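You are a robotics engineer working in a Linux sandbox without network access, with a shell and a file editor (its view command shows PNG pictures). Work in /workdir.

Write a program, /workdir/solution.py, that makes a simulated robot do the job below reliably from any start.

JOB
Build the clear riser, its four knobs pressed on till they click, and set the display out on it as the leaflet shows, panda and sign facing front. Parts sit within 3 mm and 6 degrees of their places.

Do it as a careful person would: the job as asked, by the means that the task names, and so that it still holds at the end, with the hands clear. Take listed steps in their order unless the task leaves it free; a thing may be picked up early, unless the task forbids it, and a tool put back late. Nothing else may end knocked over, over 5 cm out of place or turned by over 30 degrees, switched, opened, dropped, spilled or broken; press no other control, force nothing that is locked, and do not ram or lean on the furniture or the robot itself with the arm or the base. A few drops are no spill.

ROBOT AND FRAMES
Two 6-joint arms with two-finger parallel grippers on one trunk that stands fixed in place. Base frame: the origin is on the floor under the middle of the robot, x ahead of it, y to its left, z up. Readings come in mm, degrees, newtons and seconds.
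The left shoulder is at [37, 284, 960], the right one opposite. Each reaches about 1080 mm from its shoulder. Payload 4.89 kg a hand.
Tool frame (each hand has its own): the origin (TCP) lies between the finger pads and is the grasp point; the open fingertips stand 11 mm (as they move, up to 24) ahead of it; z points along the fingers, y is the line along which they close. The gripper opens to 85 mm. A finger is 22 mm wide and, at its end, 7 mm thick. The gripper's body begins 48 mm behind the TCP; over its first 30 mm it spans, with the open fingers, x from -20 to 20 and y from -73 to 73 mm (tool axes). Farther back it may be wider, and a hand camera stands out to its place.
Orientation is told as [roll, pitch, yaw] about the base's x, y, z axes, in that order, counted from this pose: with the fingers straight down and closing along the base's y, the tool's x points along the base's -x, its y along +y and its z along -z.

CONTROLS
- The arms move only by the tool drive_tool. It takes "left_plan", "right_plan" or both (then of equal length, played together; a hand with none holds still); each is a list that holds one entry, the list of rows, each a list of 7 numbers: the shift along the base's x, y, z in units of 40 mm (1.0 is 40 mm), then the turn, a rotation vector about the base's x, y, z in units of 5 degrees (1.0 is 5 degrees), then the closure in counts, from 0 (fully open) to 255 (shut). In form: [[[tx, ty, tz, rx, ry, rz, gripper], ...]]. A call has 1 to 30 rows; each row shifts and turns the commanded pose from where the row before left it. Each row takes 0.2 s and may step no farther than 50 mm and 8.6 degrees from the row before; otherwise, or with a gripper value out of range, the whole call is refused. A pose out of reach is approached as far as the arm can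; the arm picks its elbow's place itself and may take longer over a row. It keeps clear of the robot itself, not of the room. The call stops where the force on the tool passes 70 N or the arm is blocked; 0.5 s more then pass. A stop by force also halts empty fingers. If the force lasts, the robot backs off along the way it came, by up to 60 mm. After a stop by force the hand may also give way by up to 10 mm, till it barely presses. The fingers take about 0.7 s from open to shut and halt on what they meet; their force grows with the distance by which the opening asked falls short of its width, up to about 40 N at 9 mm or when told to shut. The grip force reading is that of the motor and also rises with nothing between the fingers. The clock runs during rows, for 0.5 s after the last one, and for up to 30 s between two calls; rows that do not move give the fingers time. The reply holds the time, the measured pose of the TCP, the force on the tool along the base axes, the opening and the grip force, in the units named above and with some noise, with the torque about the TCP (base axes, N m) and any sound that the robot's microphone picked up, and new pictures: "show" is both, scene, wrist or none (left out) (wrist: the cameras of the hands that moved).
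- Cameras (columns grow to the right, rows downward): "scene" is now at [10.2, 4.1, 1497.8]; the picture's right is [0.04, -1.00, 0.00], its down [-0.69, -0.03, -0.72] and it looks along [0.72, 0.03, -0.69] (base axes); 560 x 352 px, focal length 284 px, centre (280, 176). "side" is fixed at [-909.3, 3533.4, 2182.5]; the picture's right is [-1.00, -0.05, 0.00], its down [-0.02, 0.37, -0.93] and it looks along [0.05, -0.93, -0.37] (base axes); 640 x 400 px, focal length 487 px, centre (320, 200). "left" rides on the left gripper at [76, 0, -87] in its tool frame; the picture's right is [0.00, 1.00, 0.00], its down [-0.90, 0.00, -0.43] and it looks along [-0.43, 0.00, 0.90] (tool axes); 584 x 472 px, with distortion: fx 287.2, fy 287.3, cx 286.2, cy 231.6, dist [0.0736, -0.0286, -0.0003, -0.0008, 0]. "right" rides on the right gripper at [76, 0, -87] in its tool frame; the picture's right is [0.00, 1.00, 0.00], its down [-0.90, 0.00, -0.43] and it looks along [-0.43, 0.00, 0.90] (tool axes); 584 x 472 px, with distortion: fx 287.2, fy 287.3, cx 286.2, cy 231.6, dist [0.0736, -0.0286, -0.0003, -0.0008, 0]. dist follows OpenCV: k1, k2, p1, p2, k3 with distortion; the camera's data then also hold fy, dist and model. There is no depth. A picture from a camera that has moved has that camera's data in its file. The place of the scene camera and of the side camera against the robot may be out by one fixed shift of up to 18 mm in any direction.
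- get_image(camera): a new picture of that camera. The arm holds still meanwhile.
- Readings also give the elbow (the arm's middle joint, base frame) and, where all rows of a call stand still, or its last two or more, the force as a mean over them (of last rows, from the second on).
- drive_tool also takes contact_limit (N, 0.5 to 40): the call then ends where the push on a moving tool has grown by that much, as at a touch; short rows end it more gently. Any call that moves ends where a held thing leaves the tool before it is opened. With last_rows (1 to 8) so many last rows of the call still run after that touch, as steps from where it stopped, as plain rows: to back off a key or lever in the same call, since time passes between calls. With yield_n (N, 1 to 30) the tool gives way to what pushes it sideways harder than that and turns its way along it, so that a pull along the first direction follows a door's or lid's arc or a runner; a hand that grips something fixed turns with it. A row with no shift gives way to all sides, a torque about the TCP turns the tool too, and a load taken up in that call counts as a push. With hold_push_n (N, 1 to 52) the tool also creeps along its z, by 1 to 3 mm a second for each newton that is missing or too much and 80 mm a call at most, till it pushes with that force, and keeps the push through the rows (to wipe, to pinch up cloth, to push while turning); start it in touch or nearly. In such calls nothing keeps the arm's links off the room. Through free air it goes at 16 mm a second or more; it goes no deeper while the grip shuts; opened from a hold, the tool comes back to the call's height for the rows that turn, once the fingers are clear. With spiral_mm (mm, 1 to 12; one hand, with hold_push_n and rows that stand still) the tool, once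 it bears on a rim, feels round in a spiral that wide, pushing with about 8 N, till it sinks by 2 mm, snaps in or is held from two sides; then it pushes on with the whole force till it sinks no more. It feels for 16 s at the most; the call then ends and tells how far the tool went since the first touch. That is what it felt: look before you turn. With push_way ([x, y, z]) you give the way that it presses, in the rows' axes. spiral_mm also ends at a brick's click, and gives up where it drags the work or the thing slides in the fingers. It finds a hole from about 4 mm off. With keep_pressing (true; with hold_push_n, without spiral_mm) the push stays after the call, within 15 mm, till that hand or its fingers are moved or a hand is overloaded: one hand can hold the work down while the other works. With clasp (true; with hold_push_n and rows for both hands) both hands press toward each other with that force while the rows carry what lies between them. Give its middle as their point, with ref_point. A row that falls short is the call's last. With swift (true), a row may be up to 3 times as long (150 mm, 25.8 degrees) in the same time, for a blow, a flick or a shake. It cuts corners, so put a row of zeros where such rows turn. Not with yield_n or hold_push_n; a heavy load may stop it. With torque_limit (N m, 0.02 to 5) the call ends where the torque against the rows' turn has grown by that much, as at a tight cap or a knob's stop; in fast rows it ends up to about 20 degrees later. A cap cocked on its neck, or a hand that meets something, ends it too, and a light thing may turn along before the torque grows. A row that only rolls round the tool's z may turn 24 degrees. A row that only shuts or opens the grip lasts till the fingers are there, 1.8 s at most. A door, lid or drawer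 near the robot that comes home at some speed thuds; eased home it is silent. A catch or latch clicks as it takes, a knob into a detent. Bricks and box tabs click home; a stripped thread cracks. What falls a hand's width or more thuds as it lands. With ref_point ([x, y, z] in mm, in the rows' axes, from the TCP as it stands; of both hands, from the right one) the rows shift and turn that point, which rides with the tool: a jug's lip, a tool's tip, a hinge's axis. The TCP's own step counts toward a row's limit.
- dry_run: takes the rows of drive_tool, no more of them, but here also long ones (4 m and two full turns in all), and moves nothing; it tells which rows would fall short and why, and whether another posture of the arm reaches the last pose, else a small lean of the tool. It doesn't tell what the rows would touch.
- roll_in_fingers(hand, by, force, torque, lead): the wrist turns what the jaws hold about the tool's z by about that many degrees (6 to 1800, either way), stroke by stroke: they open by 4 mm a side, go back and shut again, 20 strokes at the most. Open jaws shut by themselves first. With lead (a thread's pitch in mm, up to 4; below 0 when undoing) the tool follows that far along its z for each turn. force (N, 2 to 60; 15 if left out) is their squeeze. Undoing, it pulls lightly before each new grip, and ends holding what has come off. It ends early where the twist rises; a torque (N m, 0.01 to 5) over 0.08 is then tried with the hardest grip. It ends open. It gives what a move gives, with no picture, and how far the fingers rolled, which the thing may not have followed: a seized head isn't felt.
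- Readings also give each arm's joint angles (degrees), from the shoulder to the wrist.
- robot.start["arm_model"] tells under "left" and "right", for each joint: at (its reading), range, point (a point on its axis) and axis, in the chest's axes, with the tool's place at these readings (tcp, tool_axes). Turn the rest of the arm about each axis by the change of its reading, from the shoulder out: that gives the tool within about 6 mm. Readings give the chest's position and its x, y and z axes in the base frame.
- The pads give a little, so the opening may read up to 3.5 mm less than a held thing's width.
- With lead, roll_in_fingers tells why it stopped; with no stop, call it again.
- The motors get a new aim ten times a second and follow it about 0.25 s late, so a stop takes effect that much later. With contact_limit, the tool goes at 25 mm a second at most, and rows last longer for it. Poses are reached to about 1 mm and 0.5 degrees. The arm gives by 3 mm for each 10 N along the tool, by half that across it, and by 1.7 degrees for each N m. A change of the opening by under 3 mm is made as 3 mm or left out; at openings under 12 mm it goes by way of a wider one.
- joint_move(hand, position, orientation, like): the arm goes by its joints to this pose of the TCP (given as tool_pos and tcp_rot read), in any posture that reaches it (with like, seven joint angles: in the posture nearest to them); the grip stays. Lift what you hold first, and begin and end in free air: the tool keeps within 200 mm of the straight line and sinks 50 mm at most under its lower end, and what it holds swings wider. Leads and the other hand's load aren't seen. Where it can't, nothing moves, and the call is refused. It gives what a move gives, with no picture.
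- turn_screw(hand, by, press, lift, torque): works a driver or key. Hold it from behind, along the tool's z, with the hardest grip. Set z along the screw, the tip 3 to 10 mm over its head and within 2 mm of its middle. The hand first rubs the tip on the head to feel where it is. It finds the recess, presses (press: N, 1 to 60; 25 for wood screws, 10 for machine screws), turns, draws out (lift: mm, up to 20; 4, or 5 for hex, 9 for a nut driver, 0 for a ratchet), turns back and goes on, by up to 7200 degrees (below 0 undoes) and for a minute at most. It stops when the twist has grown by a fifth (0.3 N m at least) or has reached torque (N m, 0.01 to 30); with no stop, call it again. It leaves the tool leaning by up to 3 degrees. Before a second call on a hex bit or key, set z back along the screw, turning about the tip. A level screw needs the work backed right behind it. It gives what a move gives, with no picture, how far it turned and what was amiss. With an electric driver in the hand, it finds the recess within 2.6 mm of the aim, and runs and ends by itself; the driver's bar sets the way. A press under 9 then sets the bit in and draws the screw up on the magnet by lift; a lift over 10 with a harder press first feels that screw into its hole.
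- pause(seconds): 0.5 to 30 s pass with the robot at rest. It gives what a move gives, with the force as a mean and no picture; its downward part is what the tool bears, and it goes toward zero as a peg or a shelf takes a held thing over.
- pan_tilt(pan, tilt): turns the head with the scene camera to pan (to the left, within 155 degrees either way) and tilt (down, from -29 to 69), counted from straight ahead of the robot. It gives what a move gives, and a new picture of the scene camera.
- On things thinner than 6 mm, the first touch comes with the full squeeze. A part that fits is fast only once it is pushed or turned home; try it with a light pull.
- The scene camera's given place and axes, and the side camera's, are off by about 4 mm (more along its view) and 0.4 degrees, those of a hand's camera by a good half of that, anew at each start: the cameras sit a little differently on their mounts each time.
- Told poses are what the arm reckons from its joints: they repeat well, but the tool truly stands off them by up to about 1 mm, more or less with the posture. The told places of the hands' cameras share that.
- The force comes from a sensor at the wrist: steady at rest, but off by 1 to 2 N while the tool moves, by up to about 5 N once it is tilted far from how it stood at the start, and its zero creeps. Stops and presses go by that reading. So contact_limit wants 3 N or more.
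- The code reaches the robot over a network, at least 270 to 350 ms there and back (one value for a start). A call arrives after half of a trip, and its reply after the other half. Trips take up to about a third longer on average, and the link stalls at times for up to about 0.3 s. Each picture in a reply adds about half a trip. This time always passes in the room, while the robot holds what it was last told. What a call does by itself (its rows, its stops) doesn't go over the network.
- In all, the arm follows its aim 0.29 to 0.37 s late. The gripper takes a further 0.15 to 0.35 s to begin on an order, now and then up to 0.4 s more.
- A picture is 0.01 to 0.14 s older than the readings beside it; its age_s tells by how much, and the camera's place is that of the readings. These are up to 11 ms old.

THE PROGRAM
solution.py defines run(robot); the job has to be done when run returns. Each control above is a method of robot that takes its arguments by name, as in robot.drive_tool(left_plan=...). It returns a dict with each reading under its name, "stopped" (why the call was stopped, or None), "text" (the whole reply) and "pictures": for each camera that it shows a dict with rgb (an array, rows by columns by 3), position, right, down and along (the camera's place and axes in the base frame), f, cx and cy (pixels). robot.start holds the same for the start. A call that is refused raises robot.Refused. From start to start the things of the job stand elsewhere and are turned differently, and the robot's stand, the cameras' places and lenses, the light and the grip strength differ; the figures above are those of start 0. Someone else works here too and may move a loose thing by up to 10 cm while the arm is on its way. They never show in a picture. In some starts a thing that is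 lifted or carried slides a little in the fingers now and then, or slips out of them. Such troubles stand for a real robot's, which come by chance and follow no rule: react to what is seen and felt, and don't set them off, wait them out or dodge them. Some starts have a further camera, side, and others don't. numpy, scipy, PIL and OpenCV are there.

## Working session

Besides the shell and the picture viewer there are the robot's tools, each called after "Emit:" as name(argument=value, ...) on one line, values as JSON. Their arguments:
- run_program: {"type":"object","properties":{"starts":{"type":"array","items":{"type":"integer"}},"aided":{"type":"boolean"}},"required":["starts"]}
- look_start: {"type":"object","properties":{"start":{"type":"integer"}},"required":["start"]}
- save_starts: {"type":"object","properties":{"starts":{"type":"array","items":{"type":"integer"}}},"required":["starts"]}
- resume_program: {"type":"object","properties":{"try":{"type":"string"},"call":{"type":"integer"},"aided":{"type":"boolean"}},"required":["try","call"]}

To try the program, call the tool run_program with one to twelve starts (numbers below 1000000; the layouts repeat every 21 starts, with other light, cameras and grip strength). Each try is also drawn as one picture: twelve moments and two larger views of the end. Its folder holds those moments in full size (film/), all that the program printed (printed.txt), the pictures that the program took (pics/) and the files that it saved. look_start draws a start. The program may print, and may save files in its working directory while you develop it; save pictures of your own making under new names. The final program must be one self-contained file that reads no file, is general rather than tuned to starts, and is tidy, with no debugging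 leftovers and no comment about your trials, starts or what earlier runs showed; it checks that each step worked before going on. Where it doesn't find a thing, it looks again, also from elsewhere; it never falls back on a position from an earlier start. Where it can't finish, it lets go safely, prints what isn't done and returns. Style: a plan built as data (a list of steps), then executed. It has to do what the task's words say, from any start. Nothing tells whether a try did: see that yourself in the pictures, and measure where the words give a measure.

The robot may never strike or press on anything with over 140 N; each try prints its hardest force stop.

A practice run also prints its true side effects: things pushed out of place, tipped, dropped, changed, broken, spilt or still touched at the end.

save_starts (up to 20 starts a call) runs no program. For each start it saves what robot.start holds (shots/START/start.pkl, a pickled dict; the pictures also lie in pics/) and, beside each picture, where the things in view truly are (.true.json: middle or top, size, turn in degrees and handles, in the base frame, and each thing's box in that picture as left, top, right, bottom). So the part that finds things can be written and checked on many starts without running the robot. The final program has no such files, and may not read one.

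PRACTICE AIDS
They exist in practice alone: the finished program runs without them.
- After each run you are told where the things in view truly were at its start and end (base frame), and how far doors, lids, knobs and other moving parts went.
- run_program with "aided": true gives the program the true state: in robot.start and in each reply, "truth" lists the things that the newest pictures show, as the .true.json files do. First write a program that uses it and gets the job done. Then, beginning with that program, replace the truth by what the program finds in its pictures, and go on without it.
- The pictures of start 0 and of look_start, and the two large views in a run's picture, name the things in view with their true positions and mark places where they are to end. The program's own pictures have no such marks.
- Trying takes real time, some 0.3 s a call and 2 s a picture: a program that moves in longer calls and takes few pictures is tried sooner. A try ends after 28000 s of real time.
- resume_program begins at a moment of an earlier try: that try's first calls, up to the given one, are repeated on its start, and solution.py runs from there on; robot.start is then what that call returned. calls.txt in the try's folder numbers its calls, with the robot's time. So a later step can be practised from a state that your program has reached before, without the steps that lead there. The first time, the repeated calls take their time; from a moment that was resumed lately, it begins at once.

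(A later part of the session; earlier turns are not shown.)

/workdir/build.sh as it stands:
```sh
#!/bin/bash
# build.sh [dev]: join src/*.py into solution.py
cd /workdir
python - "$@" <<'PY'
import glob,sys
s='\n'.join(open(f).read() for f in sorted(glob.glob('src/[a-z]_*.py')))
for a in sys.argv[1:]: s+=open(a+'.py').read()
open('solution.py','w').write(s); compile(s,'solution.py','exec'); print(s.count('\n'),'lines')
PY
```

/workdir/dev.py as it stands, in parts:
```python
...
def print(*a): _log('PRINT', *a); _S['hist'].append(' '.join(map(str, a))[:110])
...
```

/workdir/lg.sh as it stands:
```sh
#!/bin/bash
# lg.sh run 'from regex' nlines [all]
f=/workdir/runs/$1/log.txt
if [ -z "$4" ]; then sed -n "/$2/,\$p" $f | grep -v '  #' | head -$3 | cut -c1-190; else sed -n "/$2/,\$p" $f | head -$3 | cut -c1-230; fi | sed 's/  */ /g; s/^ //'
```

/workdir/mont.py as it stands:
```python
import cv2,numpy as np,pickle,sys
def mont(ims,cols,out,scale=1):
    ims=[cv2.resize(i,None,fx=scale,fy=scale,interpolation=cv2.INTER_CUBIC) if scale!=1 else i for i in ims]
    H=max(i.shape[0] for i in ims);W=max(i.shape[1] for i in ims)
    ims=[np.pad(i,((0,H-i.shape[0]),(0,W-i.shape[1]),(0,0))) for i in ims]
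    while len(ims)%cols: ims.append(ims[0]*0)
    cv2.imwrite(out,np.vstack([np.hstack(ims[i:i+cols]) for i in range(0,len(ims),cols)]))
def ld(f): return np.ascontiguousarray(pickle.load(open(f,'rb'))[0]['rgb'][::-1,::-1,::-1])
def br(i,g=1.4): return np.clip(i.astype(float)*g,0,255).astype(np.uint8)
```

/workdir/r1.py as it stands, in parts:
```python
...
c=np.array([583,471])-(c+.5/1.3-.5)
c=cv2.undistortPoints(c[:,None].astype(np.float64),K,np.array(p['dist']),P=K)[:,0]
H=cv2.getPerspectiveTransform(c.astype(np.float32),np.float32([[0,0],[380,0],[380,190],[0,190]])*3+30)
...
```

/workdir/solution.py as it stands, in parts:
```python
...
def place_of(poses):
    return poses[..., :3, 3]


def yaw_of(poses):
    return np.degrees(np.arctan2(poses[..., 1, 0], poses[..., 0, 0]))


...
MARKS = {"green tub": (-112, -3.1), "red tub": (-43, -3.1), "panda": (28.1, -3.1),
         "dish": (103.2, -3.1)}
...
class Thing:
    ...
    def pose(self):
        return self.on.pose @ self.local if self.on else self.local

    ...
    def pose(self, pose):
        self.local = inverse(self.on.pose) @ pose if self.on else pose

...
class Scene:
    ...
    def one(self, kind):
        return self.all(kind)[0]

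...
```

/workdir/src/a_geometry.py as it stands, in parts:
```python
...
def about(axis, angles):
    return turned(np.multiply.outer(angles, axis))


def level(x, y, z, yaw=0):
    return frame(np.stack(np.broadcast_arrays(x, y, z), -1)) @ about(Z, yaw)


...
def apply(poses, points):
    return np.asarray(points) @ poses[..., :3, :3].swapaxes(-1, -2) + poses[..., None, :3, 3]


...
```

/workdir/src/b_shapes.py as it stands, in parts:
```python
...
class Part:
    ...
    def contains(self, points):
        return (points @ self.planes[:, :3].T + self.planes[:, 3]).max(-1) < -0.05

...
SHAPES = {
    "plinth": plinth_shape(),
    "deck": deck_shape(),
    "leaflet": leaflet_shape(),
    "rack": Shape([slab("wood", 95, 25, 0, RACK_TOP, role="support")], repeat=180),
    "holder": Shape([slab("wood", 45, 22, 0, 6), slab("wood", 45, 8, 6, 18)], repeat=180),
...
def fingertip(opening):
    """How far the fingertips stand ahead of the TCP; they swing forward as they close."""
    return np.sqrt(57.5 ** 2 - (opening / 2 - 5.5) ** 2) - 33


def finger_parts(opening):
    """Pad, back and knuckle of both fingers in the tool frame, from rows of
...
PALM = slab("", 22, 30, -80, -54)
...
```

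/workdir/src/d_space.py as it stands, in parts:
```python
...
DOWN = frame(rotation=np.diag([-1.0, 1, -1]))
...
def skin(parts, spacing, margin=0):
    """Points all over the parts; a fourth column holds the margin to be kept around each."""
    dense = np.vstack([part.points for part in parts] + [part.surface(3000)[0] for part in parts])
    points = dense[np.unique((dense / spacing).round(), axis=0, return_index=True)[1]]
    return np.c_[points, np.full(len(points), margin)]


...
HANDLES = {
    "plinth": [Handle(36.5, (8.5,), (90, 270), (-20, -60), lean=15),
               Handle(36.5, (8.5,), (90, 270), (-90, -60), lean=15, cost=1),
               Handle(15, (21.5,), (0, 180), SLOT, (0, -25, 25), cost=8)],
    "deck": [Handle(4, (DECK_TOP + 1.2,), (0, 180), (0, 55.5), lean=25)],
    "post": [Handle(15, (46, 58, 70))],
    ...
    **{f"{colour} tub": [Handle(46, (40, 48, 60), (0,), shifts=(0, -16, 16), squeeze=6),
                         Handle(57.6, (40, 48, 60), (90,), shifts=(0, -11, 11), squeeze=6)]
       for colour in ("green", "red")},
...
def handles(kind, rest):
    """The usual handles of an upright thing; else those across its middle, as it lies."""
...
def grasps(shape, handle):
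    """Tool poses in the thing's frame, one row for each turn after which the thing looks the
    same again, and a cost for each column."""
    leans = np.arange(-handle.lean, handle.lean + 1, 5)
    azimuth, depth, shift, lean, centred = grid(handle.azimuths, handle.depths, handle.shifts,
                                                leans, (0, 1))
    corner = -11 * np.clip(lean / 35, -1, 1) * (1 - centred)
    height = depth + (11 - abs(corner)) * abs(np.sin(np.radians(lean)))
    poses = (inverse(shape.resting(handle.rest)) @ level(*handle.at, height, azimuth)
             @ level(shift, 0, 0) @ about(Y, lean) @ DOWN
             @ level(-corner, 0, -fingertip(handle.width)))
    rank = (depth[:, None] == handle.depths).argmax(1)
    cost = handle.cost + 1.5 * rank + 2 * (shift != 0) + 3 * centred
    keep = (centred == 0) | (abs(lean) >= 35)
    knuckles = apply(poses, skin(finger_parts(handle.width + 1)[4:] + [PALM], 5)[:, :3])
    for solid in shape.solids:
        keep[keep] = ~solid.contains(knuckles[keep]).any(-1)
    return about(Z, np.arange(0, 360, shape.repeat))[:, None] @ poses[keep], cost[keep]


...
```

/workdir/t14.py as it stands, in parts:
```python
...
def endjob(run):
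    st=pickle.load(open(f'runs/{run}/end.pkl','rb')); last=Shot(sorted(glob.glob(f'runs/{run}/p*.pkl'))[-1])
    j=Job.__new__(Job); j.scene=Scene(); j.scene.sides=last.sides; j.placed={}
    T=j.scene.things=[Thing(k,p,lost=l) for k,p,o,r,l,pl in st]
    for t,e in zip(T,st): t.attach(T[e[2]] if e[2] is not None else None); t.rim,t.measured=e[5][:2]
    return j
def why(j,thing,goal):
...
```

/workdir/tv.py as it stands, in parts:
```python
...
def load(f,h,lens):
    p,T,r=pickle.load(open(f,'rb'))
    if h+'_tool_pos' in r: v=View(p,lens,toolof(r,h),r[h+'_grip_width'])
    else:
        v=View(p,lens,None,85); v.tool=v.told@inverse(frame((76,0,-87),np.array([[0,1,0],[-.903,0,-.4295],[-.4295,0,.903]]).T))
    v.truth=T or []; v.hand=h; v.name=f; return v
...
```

```bash
cd /workdir && grep -h -A6 "plan .* tub" runs/01[4-7]_start*/log.txt | grep -E "plan .* tub|g 13[0-9]|g 10[0-9]" | cut -c1-200 | head -70; diff <(grep -n "tub" src_017/d_space.py) <(grep -n "tub" src/d_space.py)
```

```text
 808.7   plan green tub upright [ 788.4 -239.   740. ] -> [825.5 163.7 850. ] L c5.8 w58 o73 | lean 20 roll 22 spare 20 | lean 20 roll 9 spare 188 1.5s
 824.2   #318 l 4 d [0. 0. 0.] g 101  -> [776.4, -236.5, 801.8] F [0.0, -0.1, 0.4] w 57.7 19.6 
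 844.1   plan red tub upright [ 967.7 -341.   740. ] -> [825.9  94.6 850. ] R c3.8 w46 o61 | lean 20 roll -15 spare 94 | lean 20 roll -68 spare 30 1.4s
 889.6   plan red tub upright [827.2  91.8 850. ] -> [825.3  93.1 850. ] L c0.5 w46 o61 | lean 0 roll -76 spare 68 | lean 0 roll -76 spare 70 0.5s
 958.7   plan red tub upright [827.2  96.5 850. ] -> [825.1  95.  850. ] L c0.5 w46 o61 | lean 0 roll -76 spare 70 | lean 0 roll -76 spare 71 0.5s
 971.9   #371 l 4 d [0. 0. 0.] g 135  -> [827.8, 96.2, 911.1] F [0.4, 0.4, -0.3] w 45.5 18.7 
 855.1   plan green tub upright [ 919.5 -256.5  740. ] -> [832.8 153.2 850. ] R c6.2 w58 o73 | lean 20 roll -10 spare 141 | lean 20 roll 29 spare 21 1.7s
 895.6   plan red tub upright [ 815.9 -360.5  740. ] -> [835.3  83.6 850. ] R c3.7 w46 o61 | lean 20 roll 108 spare 210 | lean 20 roll 110 spare 25 1.4s
 912.1   #373 r 4 d [0. 0. 0.] g 135  -> [815.1, -361.3, 804.5] F [-0.4, -1.6, 0.0] w 48.0 38.3 
1016.2   plan green tub upright [ 865.5 -459.2  740. ] -> [837.9  58.3 850. ] R c2.3 w58 o73 | lean 10 roll -67 spare 142 | lean 10 roll 26 spare 28 1.5s
1058.6   plan red tub upright [1131.5 -294.7  740. ] -> [800. 240. 740.] R c20.9 w58 o73 | lean 50 roll 9 spare 8 | lean 50 roll 30 spare 54 0.3s
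1058.6   plan red tub upright [800. 240. 740.] -> [834.3  -9.9 850. ] L c1.1 w46 o61 | lean 5 roll -88 spare 167 | lean 5 roll -73 spare 28 0.3s
1074.6   #399 r 4 d [0. 0. 0.] g 101  -> [1107.2, -285.8, 801.6] F [-0.9, -4.6, -0.8] w 56.0 23.5 stops so far: 1, the hardest at 88 N
1127.2   plan red tub upright [847.8 277.2 740. ] -> [834.3  -9.9 850. ] L c1.3 w46 o61 | lean 5 roll -95 spare 124 | lean 5 roll -73 spare 28 0.4s
 765.9   plan green tub upright [1058.9 -174.6  740. ] -> [835.4  75.2 850. ] R c14.6 w58 o73 | lean 35 roll 8 spare 5 | lean 35 roll 23 spare 93 1.7s
 796.3   plan green tub upright [1092.4 -206.7  740. ] -> [831.3 162.  850. ] R c16.5 w58 o73 | lean 45 roll 19 spare 6 | lean 45 roll 26 spare 80 1.3s
 838.4   plan red tub upright [ 883.4 -324.4  740. ] -> [831.9  93.8 850. ] R c3.7 w46 o61 | lean 20 roll 42 spare 41 | lean 20 roll 111 spare 24 1.0s
 853.0   #333 r 4 d [0. 0. 0.] g 135  -> [884.1, -325.4, 803.7] F [-0.2, 0.3, 0.0] w 48.8 32.8 
 866.4   plan green tub upright [ 989.  -246.8  740. ] -> [831.6 116.8 850. ] R c6.2 w58 o73 | lean 20 roll -71 spare 25 | lean 20 roll 26 spare 46 1.0s
 908.2   plan red tub upright [ 774.3 -450.1  740. ] -> [834.6  48.4 850. ] R c2.6 w46 o61 | lean 15 roll 38 spare 164 | lean 15 roll 107 spare 30 1.1s
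 923.3   #348 r 4 d [0. 0. 0.] g 135  -> [774.3, -451.2, 803.2] F [-2.2, 0.5, 0.5] w 47.2 36.4 
 132.1   plan green tub upright [883.5 -71.6 740. ] -> [ 950. -250.  740.] R c0.9 w58 o73 | lean 5 roll -33 spare 49 | lean 5 roll 2 spare 38 1.1s
 766.5   plan green tub upright [ 867.2 -456.9  740. ] -> [840.4  80.2 850. ] R c3.8 w46 o61 | lean 20 roll 25 spare 40 | lean 20 roll 111 spare 25 1.3s
 807.4   plan red tub upright [1131.7 -289.6  740. ] -> [800. 260. 740.] R c17.6 w58 o73 | lean 50 roll 3 spare 7 | lean 50 roll 31 spare 34 0.2s
 807.4   plan red tub upright [800. 260. 740.] -> [839.   10.8 850. ] L c1.1 w46 o61 | lean 5 roll -90 spare 171 | lean 5 roll -73 spare 33 0.3s
 824.5   #314 r 4 d [0. 0. 0.] g 101  -> [1112.8, -287.5, 800.5] F [-0.3, -4.5, -2.5] w 56.0 27.0 
 877.4   plan red tub upright [801.4 260.1 740. ] -> [839.   10.8 850. ] L c1.1 w46 o61 | lean 5 roll -90 spare 169 | lean 5 roll -73 spare 33 0.3s
 840.9   plan green tub upright [ 776.9 -241.7  740. ] -> [835.2 243.2 850. ] L c5.7 w58 o73 | lean 20 roll -39 spare 28 | lean 20 roll 4 spare 203 1.5s
 858.4   #333 l 4 d [0. 0. 0.] g 101  -> [773.4, -229.0, 801.8] F [0.9, 0.1, 1.4] w 57.2 18.6 
 878.4   plan red tub upright [1049.4   -5.   740. ] -> [836.9 174.7 850. ] R c14.1 w46 o61 | lean 45 roll -15 spare 17 | lean 45 roll -66 spare 40 1.1s
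1c1
< 154:    **{f"{colour} tub": [Handle(46, (40, 48, 60), (0,), shifts=(0, -16, 16), squeeze=6),
---
> 156:    **{f"{colour} tub": [Handle(46, (40, 48, 60), (0,), shifts=(0, -16, 16), squeeze=6),
```

```bash
cd /workdir && ./build.sh && cat > t24.py <<'E'
from tv import *
sh=SHAPES['red tub']
def clear(h,lean,depth,shift=0,centred=0):
    corner=-11*np.clip(lean/35,-1,1)*(1-centred); height=depth+(11-abs(corner))*abs(np.sin(np.radians(lean)))
    P=level(0,0,height,h.azimuths[0])@level(shift,0,0)@about(Y,lean)@DOWN@level(-corner,0,-fingertip(h.width))
    for w in np.arange(h.width-10,h.width+20,.5):
        k=apply(P,skin(finger_parts(w)[4:]+[PALM],5)[:,:3])
        if not any(s.contains(k).any() for s in sh.solids): return w,P[2,3]
    return None,P[2,3]
for h in HANDLES['red tub']:
    for d in (40,44,48,52):
        print(h.width,d,[ (l,)+tuple(np.round(clear(h,l,d),1)) for l in (0,10,15,20,30,40,50)])
E
python t24.py 2>&1 | sed 's/np.float64//g'; for r in runs/01[5-9]_start* runs/02[0-3]_start*; do grep -E "plan .* tub upright|g (135|101) .*w " $r/log.txt | grep -E -B1 "4 d \[0. 0. 0.\] g (135|101) " | grep -v '^--' | paste - - | grep plan | sed -E 's/.*(w46|w58) o.. \| lean ([0-9]+).*-> \[[^,]*,[^,]*, ([0-9.]+)\].* w ([0-9.]+) ([0-9.]+).*/\1 \2 \3 \4 \5/'; done | sort -k1,1 -k2,2n | awk '{printf "%s; ", $0}'
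```

```text
1962 lines
46 40 [(0, (44.0), (61.8)), (10, (44.5), (63.4)), (15, (44.5), (63.9)), (20, (46.0), (64.2)), (30, (47.0), (64.4)), (40, (46.5), (63.7)), (50, (45.0), (62.4))]
46 44 [(0, (42.0), (65.8)), (10, (42.0), (67.4)), (15, (43.0), (67.9)), (20, (43.0), (68.2)), (30, (45.0), (68.4)), (40, (45.0), (67.7)), (50, (44.0), (66.4))]
46 48 [(0, (40.0), (69.8)), (10, (40.0), (71.4)), (15, (40.5), (71.9)), (20, (41.5), (72.2)), (30, (43.0), (72.4)), (40, (42.5), (71.7)), (50, (42.5), (70.4))]
46 52 [(0, (36.0), (73.8)), (10, (36.5), (75.4)), (15, (38.0), (75.9)), (20, (39.0), (76.2)), (30, (41.0), (76.4)), (40, (41.0), (75.7)), (50, (40.5), (74.4))]
57.6 40 [(0, (57.6), (59.6)), (10, (58.1), (61.2)), (15, (59.1), (61.7)), (20, (59.6), (62.1)), (30, (59.1), (62.4)), (40, (59.1), (62.1)), (50, (56.6), (61.0))]
57.6 44 [(0, (54.6), (63.6)), (10, (55.1), (65.2)), (15, (55.6), (65.7)), (20, (56.1), (66.1)), (30, (56.1), (66.4)), (40, (56.1), (66.1)), (50, (53.6), (65.0))]
57.6 48 [(0, (52.1), (67.6)), (10, (52.1), (69.2)), (15, (52.6), (69.7)), (20, (53.1), (70.1)), (30, (54.1), (70.4)), (40, (53.1), (70.1)), (50, (51.1), (69.0))]
57.6 52 [(0, (47.6), (71.6)), (10, (49.6), (73.2)), (15, (50.6), (73.7)), (20, (51.1), (74.1)), (30, (52.1), (74.4)), (40, (51.6), (74.1)), (50, (50.6), (73.0))]
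w46 0 911.1 45.5 18.7; w46 0 912.3 45.2 19.3; w46 5 800.5 56.0 27.0; w46 5 801.5 46.5 40.0; w46 5 801.6 56.0 23.5; w46 5 802.3 45.6 35.7; w46 10 802.9 46.5 26.5; w46 15 803.2 47.2 36.4; w46 15 803.9 46.4 25.7; w46 15 804.1 47.2 42.3; w46 20 803.7 48.8 32.8; w46 20 804.4 47.9 40.1; w46 20 804.5 48.0 38.3; w46 20 804.8 46.0 22.8; w46 20 805.0 46.8 37.6; w46 25 804.5 49.9 33.2; w46 25 805.0 50.4 41.9; w46 30 804.0 45.1 24.7; w46 30 804.1 50.7 39.2; w46 30 804.5 50.7 39.2; w46 30 805.1 50.3 39.6; w46 40 803.5 45.6 23.6; w46 45 803.3 45.6 18.2; w58 0 911.5 69.4 35.8; w58 5 800.1 59.2 36.5; w58 10 800.8 59.9 39.2; w58 10 801.3 59.6 41.0; w58 15 802.2 57.2 42.1; w58 15 802.3 57.7 22.4; w58 20 801.8 57.2 18.6; w58 20 801.8 57.7 19.6; w58 20 801.9 57.6 30.5; w58 20 803.5 57.6 29.0; w58 20 809.8 57.6 23.5; w58 25 803.1 57.2 26.5; w58 25 809.6 57.6 30.1; w58 35 811.8 58.8 31.3; w58 45 801.8 57.3 29.7; 
```

```bash
cd /workdir && cat > t25.py <<'E'
from t14 import *
import solution as S
for k in SHAPES:
    if k in HANDLES:
        for r in SHAPES[k].rests:
            for h in handles(k,r):
                n=len(grasps(SHAPES[k],h)[1]); print(k,r,round(h.width,1),n,end=' | ')
print()
j=endjob('023_start17')
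for t in j.scene.things: print(t.kind,place_of(t.pose).round(),round(float(yaw_of(t.pose))),t.rest,t.lost,end='; ')
print()
t=j.scene.one('green tub'); d=j.scene.one('deck')
why(j,t,d.pose@level(*MARKS['green tub'],5))
E
python t25.py > /tmp/a.txt; sed -i 's/finger_parts(handle.width + 1)/finger_parts(handle.width - 3)/; s/(40, 48, 60), (0,)/(44, 48, 60), (0,)/; s/(40, 48, 60), (90,)/(44, 48, 60), (90,)/' src/d_space.py; ./build.sh; python t25.py > /tmp/b.txt; diff <(head -1 /tmp/a.txt | tr '|' '\n') <(head -1 /tmp/b.txt | tr '|' '\n') | grep '^[<>]' | paste -sd' ' | cut -c1-2500; tail -n +2 /tmp/b.txt
```

```text
1962 lines
<  panda lying 0 40.0 446  <  panda lying 45 42.9 468  <  panda lying 90 43.6 504  <  panda lying 135 42.8 468  <  panda lying 180 40.1 446  <  panda lying 225 42.6 497  <  panda lying 270 43.6 504  <  panda lying 315 42.6 495  >  panda lying 0 40.0 432  >  panda lying 45 42.9 445  >  panda lying 90 43.6 472  >  panda lying 135 42.8 445  >  panda lying 180 40.1 434  >  panda lying 225 42.6 472  >  panda lying 270 43.6 474  >  panda lying 315 42.6 472  <  green tub upright 46 261  <  green tub upright 57.6 258  <  green tub lying 0 43.0 237  <  green tub lying 90 54.8 216  <  red tub upright 46 261  <  red tub upright 57.6 258  <  red tub lying 0 43.0 237  <  red tub lying 90 54.8 216  >  green tub upright 46 241  >  green tub upright 57.6 236  >  green tub lying 0 43.0 145  >  green tub lying 90 54.8 144  >  red tub upright 46 241  >  red tub upright 57.6 236  >  red tub lying 0 43.0 145  >  red tub lying 90 54.8 144 
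plinth [803.  39. 740.] -90 upright False; rack [949. 373. 740.] 72 upright False; leaflet [1039.  284.  740.] -92 upright False; deck [839.  39. 845.] -89 upright False; red tub [836.  83. 850.] 91 upright False; green tub [1036.  -64.  740.] 110 upright False; yellow tin [743. 164. 746.] -15 upright False; blue tin [743.  24. 746.] -15 upright False; holder [ 692. -325.  740.] 57 upright False; panda [836.  11. 850.] -89 upright False; dish [836. -64. 850.] -89 upright False; truffle [865. -63. 854.] 1 upright False; truffle [836. -63. 854.] 16 upright False; truffle [806. -64. 854.] 16 upright False; knob [ 878. -124.  851.] -30 upright False; knob [ 802. -124.  851.] -45 upright False; knob [800. 202. 851.] -15 upright False; knob [876. 202. 851.] 0 upright False; sign [744. -71. 760.] -90 upright False; post [876. 202. 747.] 75 upright False; post [ 878. -124.  747.] 0 upright False; post [800. 202. 747.] 60 upright False; post [ 802. -124.  747.] 30 upright False; 
1 leave n 401 best overlap -61.2 lean 0 at [-11.  -33.8  20.5   0. ] world [801.  140.1 911.2]
1 take unreachable spare -26 roll []
1 leave n 144 best overlap 15.3 lean 35 at [  8.  -45.    6.3   0. ] world [820.9 106.3 922.6]
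1 take unreachable spare -51 roll []
-1 leave n 148 best overlap -25.4 lean 25 at [ 19.5  23.3 -40.2   2. ] world [811.9  98.5 962.6]
-1 take unreachable spare -119 roll []
-1 leave n 175 best overlap 12.6 lean 40 at [-1.1 39.8 11.9  0. ] world [818.3 111.5 922.2]
-1 take n 72 best overlap 34.3 lean 35 at [102.   25.8 -93.9   6. ] world [895.8 -88.5 840.7]
```

```bash
cd /workdir && ls -d runs/*_start17; grep -h "discover .* tub" runs/023_start17/log.txt | head -3 | cut -c1-150; for r in runs/*_start17; do echo $r; grep -E "plan (green|red) tub|plan plinth|PRINT" $r/log.txt | cut -c1-170 | head -12; done | head -50
```

```text
runs/023_start17
  26.4   discover red tub True upright like 0.86 [1039.8 -156.5  740. ] 41.7  0.3s
  26.4   discover green tub True upright like 0.60 [1036.2  -63.8  740. ] 110.9  0.3s
1093.2   discover red tub True upright like 0.00 [1038.9 -158.4  740. ] 41.9 err [-0.1  0.6 -0. ] yaw 0.9 tilt 0.0/0 0.7s
runs/023_start17
 139.1   plan plinth upright [866.1  46.8 740. ] -> [800.8  40.  740. ] L c0.0 w36 o52 | lean 0 roll 16 spare 101 | lean 0 roll 18 spare 156 0.6s
 197.2 PRINT stand post 1 in the plinth: the post slipped out of the fingers; trying again
 460.6 PRINT set the orange tin in its socket: the orange tin slipped out of the fingers; trying again
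 646.0 PRINT FAILED set the orange tin in its socket Failure('the orange tin is nowhere to be seen')
 755.8 PRINT set knob 1 on its post: the knob slipped out of the fingers; trying again
1037.9   plan red tub upright [1039.  -157.7  740. ] -> [ 870. -380.  740.] R c8.3 w46 o61 | lean 30 roll 146 spare 14 | lean 30 roll 72 spare 109 1.1s
1078.3 PRINT set the green tub on its mark: the fingers did not close on the red tub as they should; trying again
1115.9   plan red tub upright [1039.  -158.7  740. ] -> [ 870. -380.  740.] R c8.2 w46 o61 | lean 30 roll 146 spare 14 | lean 30 roll 72 spare 109 0.3s
1152.7 PRINT set the green tub on its mark: the fingers did not close on the red tub as they should; trying again
1189.8   plan red tub upright [1039.4 -158.6  740. ] -> [ 870. -380.  740.] R c9.0 w46 o61 | lean 30 roll 146 spare 14 | lean 30 roll 72 spare 109 0.3s
1226.8 PRINT set the green tub on its mark: the fingers did not close on the red tub as they should; trying again
1264.4   plan red tub upright [1039.  -158.7  740. ] -> [ 870. -380.  740.] R c9.1 w46 o61 | lean 30 roll 145 spare 28 | lean 30 roll 71 spare 107 0.3s
```

```bash
cd /workdir; ls runs | sed 's/_start.*//' | uniq -c | tr '\n' ' '; for n in 014 015 016 017; do ls -d runs/${n}_* | sed 's/.*start//' | tr '\n' ' '; echo; done; cat tv.py
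```

```text
      1 002       1 003       1 004       6 005       8 006      12 007       1 008       3 009       3 010       3 011       1 012       4 013       3 014       6 015       4 016       8 017       1 018       1 019       1 020       8 021       6 022       8 023 0 6 7 
0 1 13 16 2 3 
1 13 2 3 
1 14 16 18 2 21 4 9 
"""offline helpers"""
import glob,pickle,time,sys
for _f in sorted(glob.glob('/workdir/src/[a-z]_*.py')): exec(compile(open(_f).read(),_f,'exec'))
from mont import mont,br
np.set_printoptions(precision=1,suppress=True,linewidth=190)
def toolof(r,h): return frame(r[h+'_tool_pos'],Rotation.from_euler('xyz',r[h+'_tcp_rot'],degrees=True).as_matrix()@np.diag([-1.,1,-1]))
def load(f,h,lens):
    p,T,r=pickle.load(open(f,'rb'))
    if h+'_tool_pos' in r: v=View(p,lens,toolof(r,h),r[h+'_grip_width'])
    else:
        v=View(p,lens,None,85); v.tool=v.told@inverse(frame((76,0,-87),np.array([[0,1,0],[-.903,0,-.4295],[-.4295,0,.903]]).T))
    v.truth=T or []; v.hand=h; v.name=f; return v
def survey_views(d,pat='s[012]'):
    L={'left':Lens(),'right':Lens()}; V=[]
    for h in L:
        vs=[load(f,h,L[h]) for f in sorted(glob.glob(f'{d}/{pat}{h[0]}.pkl'))]; L[h].grey=balance(vs); V+=vs
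    return V,L
def draw(v,things,g=1.3,k=1,hid=False):
    im=br(v.picture['rgb'][...,::-1],g).copy()
    if hid: m=v.hidden(); im[m&~(cv2.erode(m.astype(np.uint8),np.ones((3,3)))>0)]=(255,0,255)
    if k!=1: im=cv2.resize(im,None,fx=k,fy=k,interpolation=cv2.INTER_CUBIC)
    for t in things:
        P=contour(v,[t])[0]
        for u in ((v.project(P)+.5)*k-.5).round().astype(int):
            if 0<=u[0]<im.shape[1] and 0<=u[1]<im.shape[0]: im[u[1],u[0]]=(255,255,0)
    return im[::-1,::-1].copy()
def crop(v,t,size=200,g=1.4,things=None,kmax=5):
    uv=v.project(apply(t.pose,t.shape.points)); m=(uv.max(0)+uv.min(0))/2; k=min(kmax,(size-10)/(np.ptp(uv,axis=0).max()+10)); c=size/2
    im=br(cv2.warpAffine(v.picture['rgb'][...,::-1],np.array([[-k,0,c+k*m[0]],[0,-k,c+k*m[1]]]),(size,size),flags=cv2.INTER_CUBIC),g).copy()
    for o in things or [t]:
        P=contour(v,[o])[0]
        for p in (c-k*(v.project(P)-m)).round().astype(int):
            if 0<=p.min() and p.max()<size: im[p[1],p[0]]=(255,255,0)
    return im
DIRS=sorted(glob.glob('/workdir/runs/005_start*')+glob.glob('/workdir/runs/007_start*'),key=lambda d:int(d.split('start')[1])%21)
class Shot:
    def __init__(s,f):
        d=pickle.load(open(f,'rb')); s.__dict__.update(d); s.name=f
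        d['picture']['rgb']=cv2.imdecode(d['picture']['rgb'],1)
        s.view=View(d['picture'],Lens(d['error'],d['grey']),d['tool'],d['opening'])
        s.scene=Scene(); s.scene.sides=d['sides']
        T=[Thing(k,p,lost=l) for k,p,o,r,l,pl in d['things']]
        for t,e in zip(T,d['things']): t.attach(T[e[2]] if e[2] is not None else None); t.rim,t.measured=e[5][:2] if e[5] else (0,False)
        s.scene.things=s.things=T; s.held=T[d['held']] if d['held'] is not None else None
def shots(run,*nums): return [Shot(glob.glob(f'/workdir/runs/{run}/p{n:03d}_*.pkl')[0]) for n in nums]
def sheet(S,cols=3,out='v/a.png',k=1,marks=True,g=1.3):
    ims=[]
    for s in S:
        im=draw(s.view,[t for t in s.things if not t.lost] if marks else [],g=g,k=k); cv2.putText(im,s.name.split('runs/')[1][:-4],(4,14),0,.45,(0,255,255)); ims.append(im)
    mont(ims,cols,out)
```

```bash
cd /workdir && python - <<'E'
import pickle,glob
s=pickle.load(open(sorted(glob.glob('shots/*/start.pkl'))[0],'rb'))
m=s['arm_model']['right']
print(m if not isinstance(m,dict) else {k:(v if k!='joints' else [(j['at'],j['range']) for j in v]) for k,v in m.items()})
E
cat t7.py | head -40; python - <<'E'
import pickle
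W=pickle.load(open('/workdir/worlds.pkl','rb')); print(type(W),len(W)); print(list(W)[:25] if isinstance(W,dict) else W[0])
E
```

```text
{'at': [8.07, 4.55, 0.0, 95.34, 99.86, 90.18, 7.9], 'range': [[-170.0, 170.0], [-95.0, 112.0], [0.0, 0.0], [2.0, 164.0], [-66.0, 273.0], [-170.0, 170.0], [-175.0, 175.0]], 'point': [[60.0, -420.0, 0.0], [40.6, -283.4, 0.0], [40.6, -283.4, 0.0], [92.4, -408.3, 423.7], [474.7, -354.1, 356.4], [456.9, -228.4, 356.4], [555.9, -214.6, 256.3]], 'axis': [[0.0, 0.0, 1.0], [-0.1404, 0.9901, 0.0], [0.0, 0.0, 0.0], [-0.1404, 0.9901, 0.0], [0.1404, -0.9901, 0.0], [-0.9901, -0.1404, 0.0004], [0.0, -0.0031, -1.0]], 'slides': [False, False, False, False, False, False, False], 'tcp': [555.9, -215.1, 114.3], 'tool_axes': [[-1.0, -0.0031, 0.0], [-0.0031, 1.0, -0.0031], [0.0, -0.0031, -1.0]]}
from tv import *
DECK_HOLES=[(x,y-35.5) for x,y in POST_HOLES]
W=pickle.load(open('worlds.pkl','rb'))
def desc(m,t,goal):
    if m is None: return 'NONE'
    a=t.pose@m.grasp; b=goal@m.spin@m.grasp
    f=lambda T:'lean %2.0f roll %4.0f spare %3.0f'%(tilt_of(T@DOWN),posture(m.side,T)[1],posture(m.side,T)[0])
    return '%s c%4.1f w%.0f o%.0f | %s | %s'%('LR'[m.side<0],m.cost,m.handle.width,m.opening-m.handle.width,f(a),f(b))
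for L in map(int,sys.argv[1:]):
    tab,ks=W[L]; things=[Thing(k,p) for k,p in ks]
    g=lambda k:[t for t in things if t.kind==k]
    pl,deck=g('plinth')[0],g('deck')[0]
    y=float(np.clip(pl.pose[1,3],0,70))
    pl.pose=level(805,y,TABLE,-90); deck.pose=level(620,deck.pose[1,3],TABLE,-90)
    things+=[Thing('post',g('rack')[0].pose@level(x,0,5)) for x,_ in RACK_HOLES]
    h=g('sign in holder')[0]; h.kind='holder'; things.append(Thing('sign',h.pose@SIGN_IN_HOLDER))
    D=pl.pose@level(0,35.5,7+SHOULDER)
    steps=[(t,pl.pose@level(x,y,7)) for t,(x,y) in zip(g('post'),POST_HOLES)]+[(g('sign')[0],pl.pose@level(*SLOT,20))]
    steps+=[(g(c+' tin')[0],pl.pose@level(*at,6)) for c,at in SOCKETS.items()]+[(deck,D)]
    steps+=[(t,D@level(x,y,DECK_TOP)) for t,(x,y) in zip(g('knob'),DECK_HOLES)]
    steps+=[(g(k)[0],D@level(*MARKS[k],DECK_TOP)) for k in ('green tub','red tub','dish','panda')]
    steps+=[(t,D@level(*MARKS['dish'],DECK_TOP)@level(0,y,3)) for t,y in zip(g('truffle'),(29,-29,0))]
    for t,goal in steps:
        t0=time.time(); before=Relief(things); t1=time.time()
        after=Relief([o for o in things if o is not t]+[Thing(t.kind,goal)])
        m=choose_move(t,goal,before,after,HANDLES[t.kind])
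        if len(sys.argv)==2 or m is None or m.cost>12: print(L,'%-10s'%t.kind,t.pose[:2,3].round(),desc(m,t,goal),'%.2f %.2f'%(t1-t0,time.time()-t1))
        t.pose=goal
print(len(gripper_skin(30)))
<class 'dict'> 18
[0, 1, 2, 3, 4, 5, 6, 7, 8, 9, 10, 11, 12, 13, 14, 15, 16, 18]
```

```bash
cd /workdir && nproc; python fr.py 023 19 27 | cut -c1-420; ./lg.sh 023_start19 'STEP lay the deck' 60 all | cut -c1-200
```

```text
2
== 023_start19
  330 DROP sign id-nox9 !FAILED stand the sign in its slot Failure('the sign is nowhere to be seen')
  771 DROP yellow tin id(lying0/89) mv id(upright/0) mv
  1035 DROP knob id(upsidedo/180) mv id(lying0/90) mv 1179 DROP knob id-nox4 id(upright/None e99) mv …28… mv !knob does not go down into its place !FAILED set knob 1 on its post Failure('too many attempts') id(upsidedo/None e99)
  2832 !knob does not go down into its placex2 id(upright/None e99) mv !knob does not go down into its placex2 id(upright/None e99) mv !knob does not go down into its placex2 id(upright/None e99) …23… mv !knob does not go down into its placex2 !FAILED set knob 3 on its post Failure('too many attempts') id(upright/None e99)
  4240 !knob does not go down into its place
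  FAILED press knob 1 till it clicks KeyError(('knob', (-163, 73.5, 111.4)))
  r: ('knob', (-163, 73.5, 111.4))
  FAILED press knob 3 till it clicks KeyError(('knob', (-163, -2.5, 111.4)))
  r: ('knob', (-163, -2.5, 111.4))
  _S['n'] > _S.get('budget', 1100): raise RuntimeError('call budget')
  Error: call budget
  4357 !deck≠was mv !noclose green tub id-nox7
  END cpu 346 calls 1701 pics 441
  GRADE post [-1.7, -1.0, 1.0] y0 t1; post [1.3, -0.8, 1.0] y0 t1; knob unseen; knob unseen; knob unseen; knob unseen; sign unseen; BAD deck [3.9, 0.5, 8.0] y0 t3; BAD tub far y16 t75; BAD tub far y16 t75; BAD panda far y-133 t0; BAD dish far y-5 t0; BAD truffle
== 023_start27
  374 DROP sign mv !sign≠put id-nox5 id(lying270/90 e6) mv id(lying270/90) mv !met sign …10… mv !met sign id(lying270/90) mv
  1040 DROP yellow tin id(lying0/89) mv id(upright/0) mv
  1317 DROP knob id(lying0/None e99) !FAILED set knob 1 on its post Failure('there is no way to get at the knob')
  1402 !FAILED set knob 2 on its post Failure('there is no way to get at the knob')
  1445 DROP knob id(lying0/None e99) mv id(upright/None e99) mv
  1582 !FAILED set knob 4 on its post Failure('there is no way to get at the knob')
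  FAILED press knob 1 till it clicks KeyError(('knob', (-163, 73.5, 111.4)))
  r: ('knob', (-163, 73.5, 111.4))
  FAILED press knob 2 till it clicks KeyError(('knob', (163, 73.5, 111.4)))
  r: ('knob', (163, 73.5, 111.4))
  FAILED press knob 4 till it clicks KeyError(('knob', (163, -2.5, 111.4)))
  r: ('knob', (163, -2.5, 111.4))
  1669 !noclose green tub id(upright/0) mv
  1866 !truffle≠was id(upright/0) mv !met truffle id(upright/0) mv !met truffle id(upright/0) …47… id(upright/0) mv !met truffle !FAILED lay truffle 1 in the dish Failure('too many attempts')
  2948 DROP truffle id(onitshe/171) mv !noclose truffle id(onitshe/173) mv !noclose truffle id(onitshe/172) mv …4… id(lying0/96) mv id(upright/0) mv
  FAILED look the display over ValueError('min() iterable argument is empty')
  ror: min() iterable argument is empty
  END cpu 423 calls 1169 pics 407
  GRADE knob unseen; knob unseen; knob unseen; knob unseen; sign unseen; tub [2.1, 0.5, 0.0] y1 t0; BAD truffle far y0 t0
969.0 STEP lay the deck on the posts call 357
969.0 plan deck upright [619.9 14.1 740. ] -> [838.8 52.6 845. ] L c4.0 w4 o19 | lean 15 roll 109 spare 224 | lean 15 roll 103 spare 27 0.2s
973.1 #358 l 10 d [ 24.4 126.6 56.7] g 125 -> [768.4, 162.4, 912.4] F [-0.9, -0.7, 1.0] w 43.9 0.0 
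973.1 look p125_look_at_ends_l 
976.4 #360 l 9 d [ 3.3 -220.1 -0.5] g 125 -> [771.3, -57.4, 911.5] F [-1.2, -0.6, 0.8] w 43.9 0.1 
976.4 look p126_look_at_ends_l 
976.4 confirm plinth True n 891 share 0.60 like 0.66 [803.3 52.2 740. ] -89.0 err [-0.8 0.2 0. ] yaw -0.0 tilt 0.0/0
982.3 #362 l 18 d [-95.9 73.1 -75.6] g 198 -> [676.5, 15.8, 835.9] F [0.5, -1.4, 2.1] w 18.7 0.0 
982.3 look p127_take_l 
982.3 confirm deck True n 276 share 0.98 like 1.00 [620.2 13.8 740. ] -90.1 err [-0.8 -0.2 0. ] yaw -0.1 tilt 0.0/0
984.3 #364 l 2 d [-0.8 -0.3 0. ] g 198 -> [675.6, 14.8, 835.9] F [1.0, -1.8, 1.3] w 18.7 0.0 
988.1 #365 l 14 d [ 0.1 0.7 -63.3] g 198 {'contact_limit': 6} -> [675.9, 17.1, 772.3] F [-0.1, -1.0, 1.9] w 18.7 0.0 
990.4 #366 l 4 d [0. 0. 0.] g 255 -> [675.7, 15.9, 772.3] F [1.0, -1.1, 2.0] w 4.1 36.8 
996.5 #367 l 25 d [218.5 40. 157.2] g 255 -> [893.8, 56.1, 929.5] F [0.2, -1.0, -1.6] w 4.1 37.0 
996.5 look p128_set_down_l held err [0.4 1. 0. ] yaw -0.0 tilt 0.2/0
996.5 refine deck n 236 share 0.91 change [-0.3 -0.6 -0.3] [-0.2 -0.2 0. ] err [ 0.1 0.5 -0.3] yaw -0.0 tilt 0.5/0
996.5 refine deck n 236 share 0.91 change [-0.3 -0.6 5.7] [-0.2 -0.2 0. ] err [ 0.1 0.5 -0.3] yaw -0.0 tilt 0.5/0
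996.5 refine deck n 237 share 0.92 change [-0.3 -0.6 11.7] [-0.2 -0.2 0. ] err [ 0.1 0.5 -0.3] yaw -0.0 tilt 0.5/0
996.5 refine deck n 133 share 0.53 change [ 0.2 -1.1 12.4] [-4.2 -8.2 1.1] err [-1.5 1. -5.8] yaw 0.7 tilt 9.4/0
998.5 #369 l 2 d [0.8 0.3 0. ] g 255 -> [895.0, 56.3, 929.6] F [0.4, -1.4, -1.3] w 4.1 36.3 
1004.3 #370 l 23 d [ -0.4 0.1 -54.2] g 255 {'contact_limit': 4} -> [894.1, 56.0, 877.6] F [0.9, -1.6, -0.1] w 4.1 37.3 stopped in row 23: TOUCH
1006.4 #371 l 4 d [0. 0. 0.] g 221 -> [893.6, 56.6, 877.3] F [0.2, -1.3, 1.5] w 10.9 0.1 
1008.6 #372 l 5 d [ 0. 0. 49.2] g 221 -> [893.9, 56.6, 926.4] F [0.7, -1.0, 1.3] w 10.9 0.1 
1013.2 #373 l 18 d [-90.6 106.5 90.5] g 221 -> [802.4, 162.7, 1017.0] F [-0.7, -1.1, 0.2] w 10.9 0.1 
1013.2 look p129_look_at_ends_l 
1016.5 #375 l 9 d [ 4.7 -219.5 -0.1] g 221 -> [807.1, -57.1, 1016.2] F [-0.7, -0.9, 0.9] w 10.9 0.0 
1016.5 look p130_look_at_ends_l 
1016.5 refine deck n 616 share 0.97 change [-0.8 -0.2 0.1] [-0.1 0.4 -0.1] err [-0.9 0.6 0.1] yaw -0.1 tilt 0.4/0
1016.5 refine deck n 616 share 0.97 change [-0.8 -0.2 -5.9] [-0.1 0.4 -0.1] err [-0.9 0.6 0.1] yaw -0.1 tilt 0.4/0
1016.5 refine deck n 616 share 0.97 change [ -0.8 -0.2 -11.9] [-0.1 0.4 -0.1] err [-0.9 0.6 0.1] yaw -0.1 tilt 0.4/0
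1016.5 STEP set knob 1 on its post call 376
1016.5 plan knob upright [831.6 288.3 740. ] -> [873.9 216.4 851.4] L c2.2 w20 o35 | lean 15 roll 41 spare 102 | lean 15 roll -64 spare 36 0.4s
1022.1 #377 l 15 d [ 25.8 346.7 -114.9] g 151 -> [832.9, 290.5, 902.2] F [1.2, -2.2, 0.9] w 34.7 0.1 
1022.1 look p131_take_l 
1022.1 confirm knob True n 20 share 0.67 like 0.80 [829.9 288.3 740. ] 0.0 err [-1.1 0.3 -0. ] yaw 0.0 tilt 0.0/0
1024.1 #379 l 2 d [-1.7 -1. 0. ] g 151 -> [831.3, 289.0, 902.3] F [1.4, -1.4, 1.8] w 34.7 0.1 
1030.7 #380 l 28 d [ -0.1 0.5 -134. ] g 151 {'contact_limit': 6} -> [831.6, 288.9, 766.9] F [1.4, -1.4, 2.2] w 34.7 0.1 
1033.2 #381 l 4 d [0. 0. 0.] g 204 -> [831.6, 288.9, 767.0] F [1.4, -1.1, 1.9] w 19.7 18.6 
1035.6 #382 l 6 d [ 2.5 -4.4 93. ] g 204 -> [833.9, 284.4, 860.3] F [0.9, -1.5, 1.1] w 27.9 0.1 
1035.6 FUMBLE knob row 1 [832.7 283.4 833.3]
1037.7 #383 l 4 d [0. 0. 0.] g 204 -> [833.9, 284.4, 860.1] F [1.3, -1.3, 1.1] w 17.3 0.2 
1037.7 PRINT set knob 1 on its post: the knob slipped out of the fingers; trying again
1039.8 #384 l 5 d [ 0. 0. 49.9] g 204 -> [834.1, 284.5, 910.1] F [1.0, -1.0, 0.9] w 17.3 0.0 
1045.3 #385 l 18 d [ 19.5 -43.8 35. ] g 0 -> [853.2, 241.2, 944.7] F [-0.5, -0.7, 1.5] w 85.3 0.0 
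1045.3 look p132_search_l 
1050.5 #387 l 18 d [ 0.4 -49. 0.4] g 0 -> [853.5, 191.4, 944.6] F [-2.6, -0.4, 0.4] w 85.3 0.1 
1050.5 look p133_search_l 
1050.5 confirm plinth True n 869 share 0.59 like 0.54 [803. 51.9 740. ] -89.2 err [-1.1 -0.1 0. ] yaw -0.2 tilt 0.0/0
1050.5 confirm knob False n 12 share 0.20 like 0.00 [874.1 216. 851.4] -119.2 err [ 69.1 -91. 111.4] yaw 0.0 tilt 0.0/180
1056.5 #389 l 20 d [-62.8 164.8 -1.1] g 0 -> [791.1, 356.3, 943.7] F [-0.3, -1.0, 1.1] w 85.3 0.0 
1056.5 look p134_lookouts_l 
1060.6 #391 l 12 d [-42.4 -72.8 -0.2] g 0 -> [748.6, 283.2, 943.7] F [-0.8, -0.4, 1.0] w 85.3 0.0 
1060.6 look p135_lookouts_l 
1064.6 #393 l 12 d [ 42.1 -72.5 -0.2] g 0 -> [790.8, 210.5, 943.6] F [-1.2, -1.1, 0.6] w 85.3 0.1 
1064.6 look p136_lookouts_l 
1064.6 discover knob True lying 0 like 0.79 [809.5 301.3 750. ] 142.3 err [-2.6 -0.3 1. ] yaw 0.0 tilt 90.0/180 0.5s
1072.8 #395 l 30 d [ 15.9 103.7 -139.4] g 0 -> [806.8, 315.0, 803.5] F [0.8, -1.8, 2.3] w 85.3 0.0 
1072.8 look p137_examine_l 
1077.6 #397 l 16 d [-10.9 -2.7 0.7] g 0 -> [795.7, 312.2, 804.3] F [0.0, -1.2, 1.7] w 85.3 0.1 
1077.6 look p138_examine_l 
```

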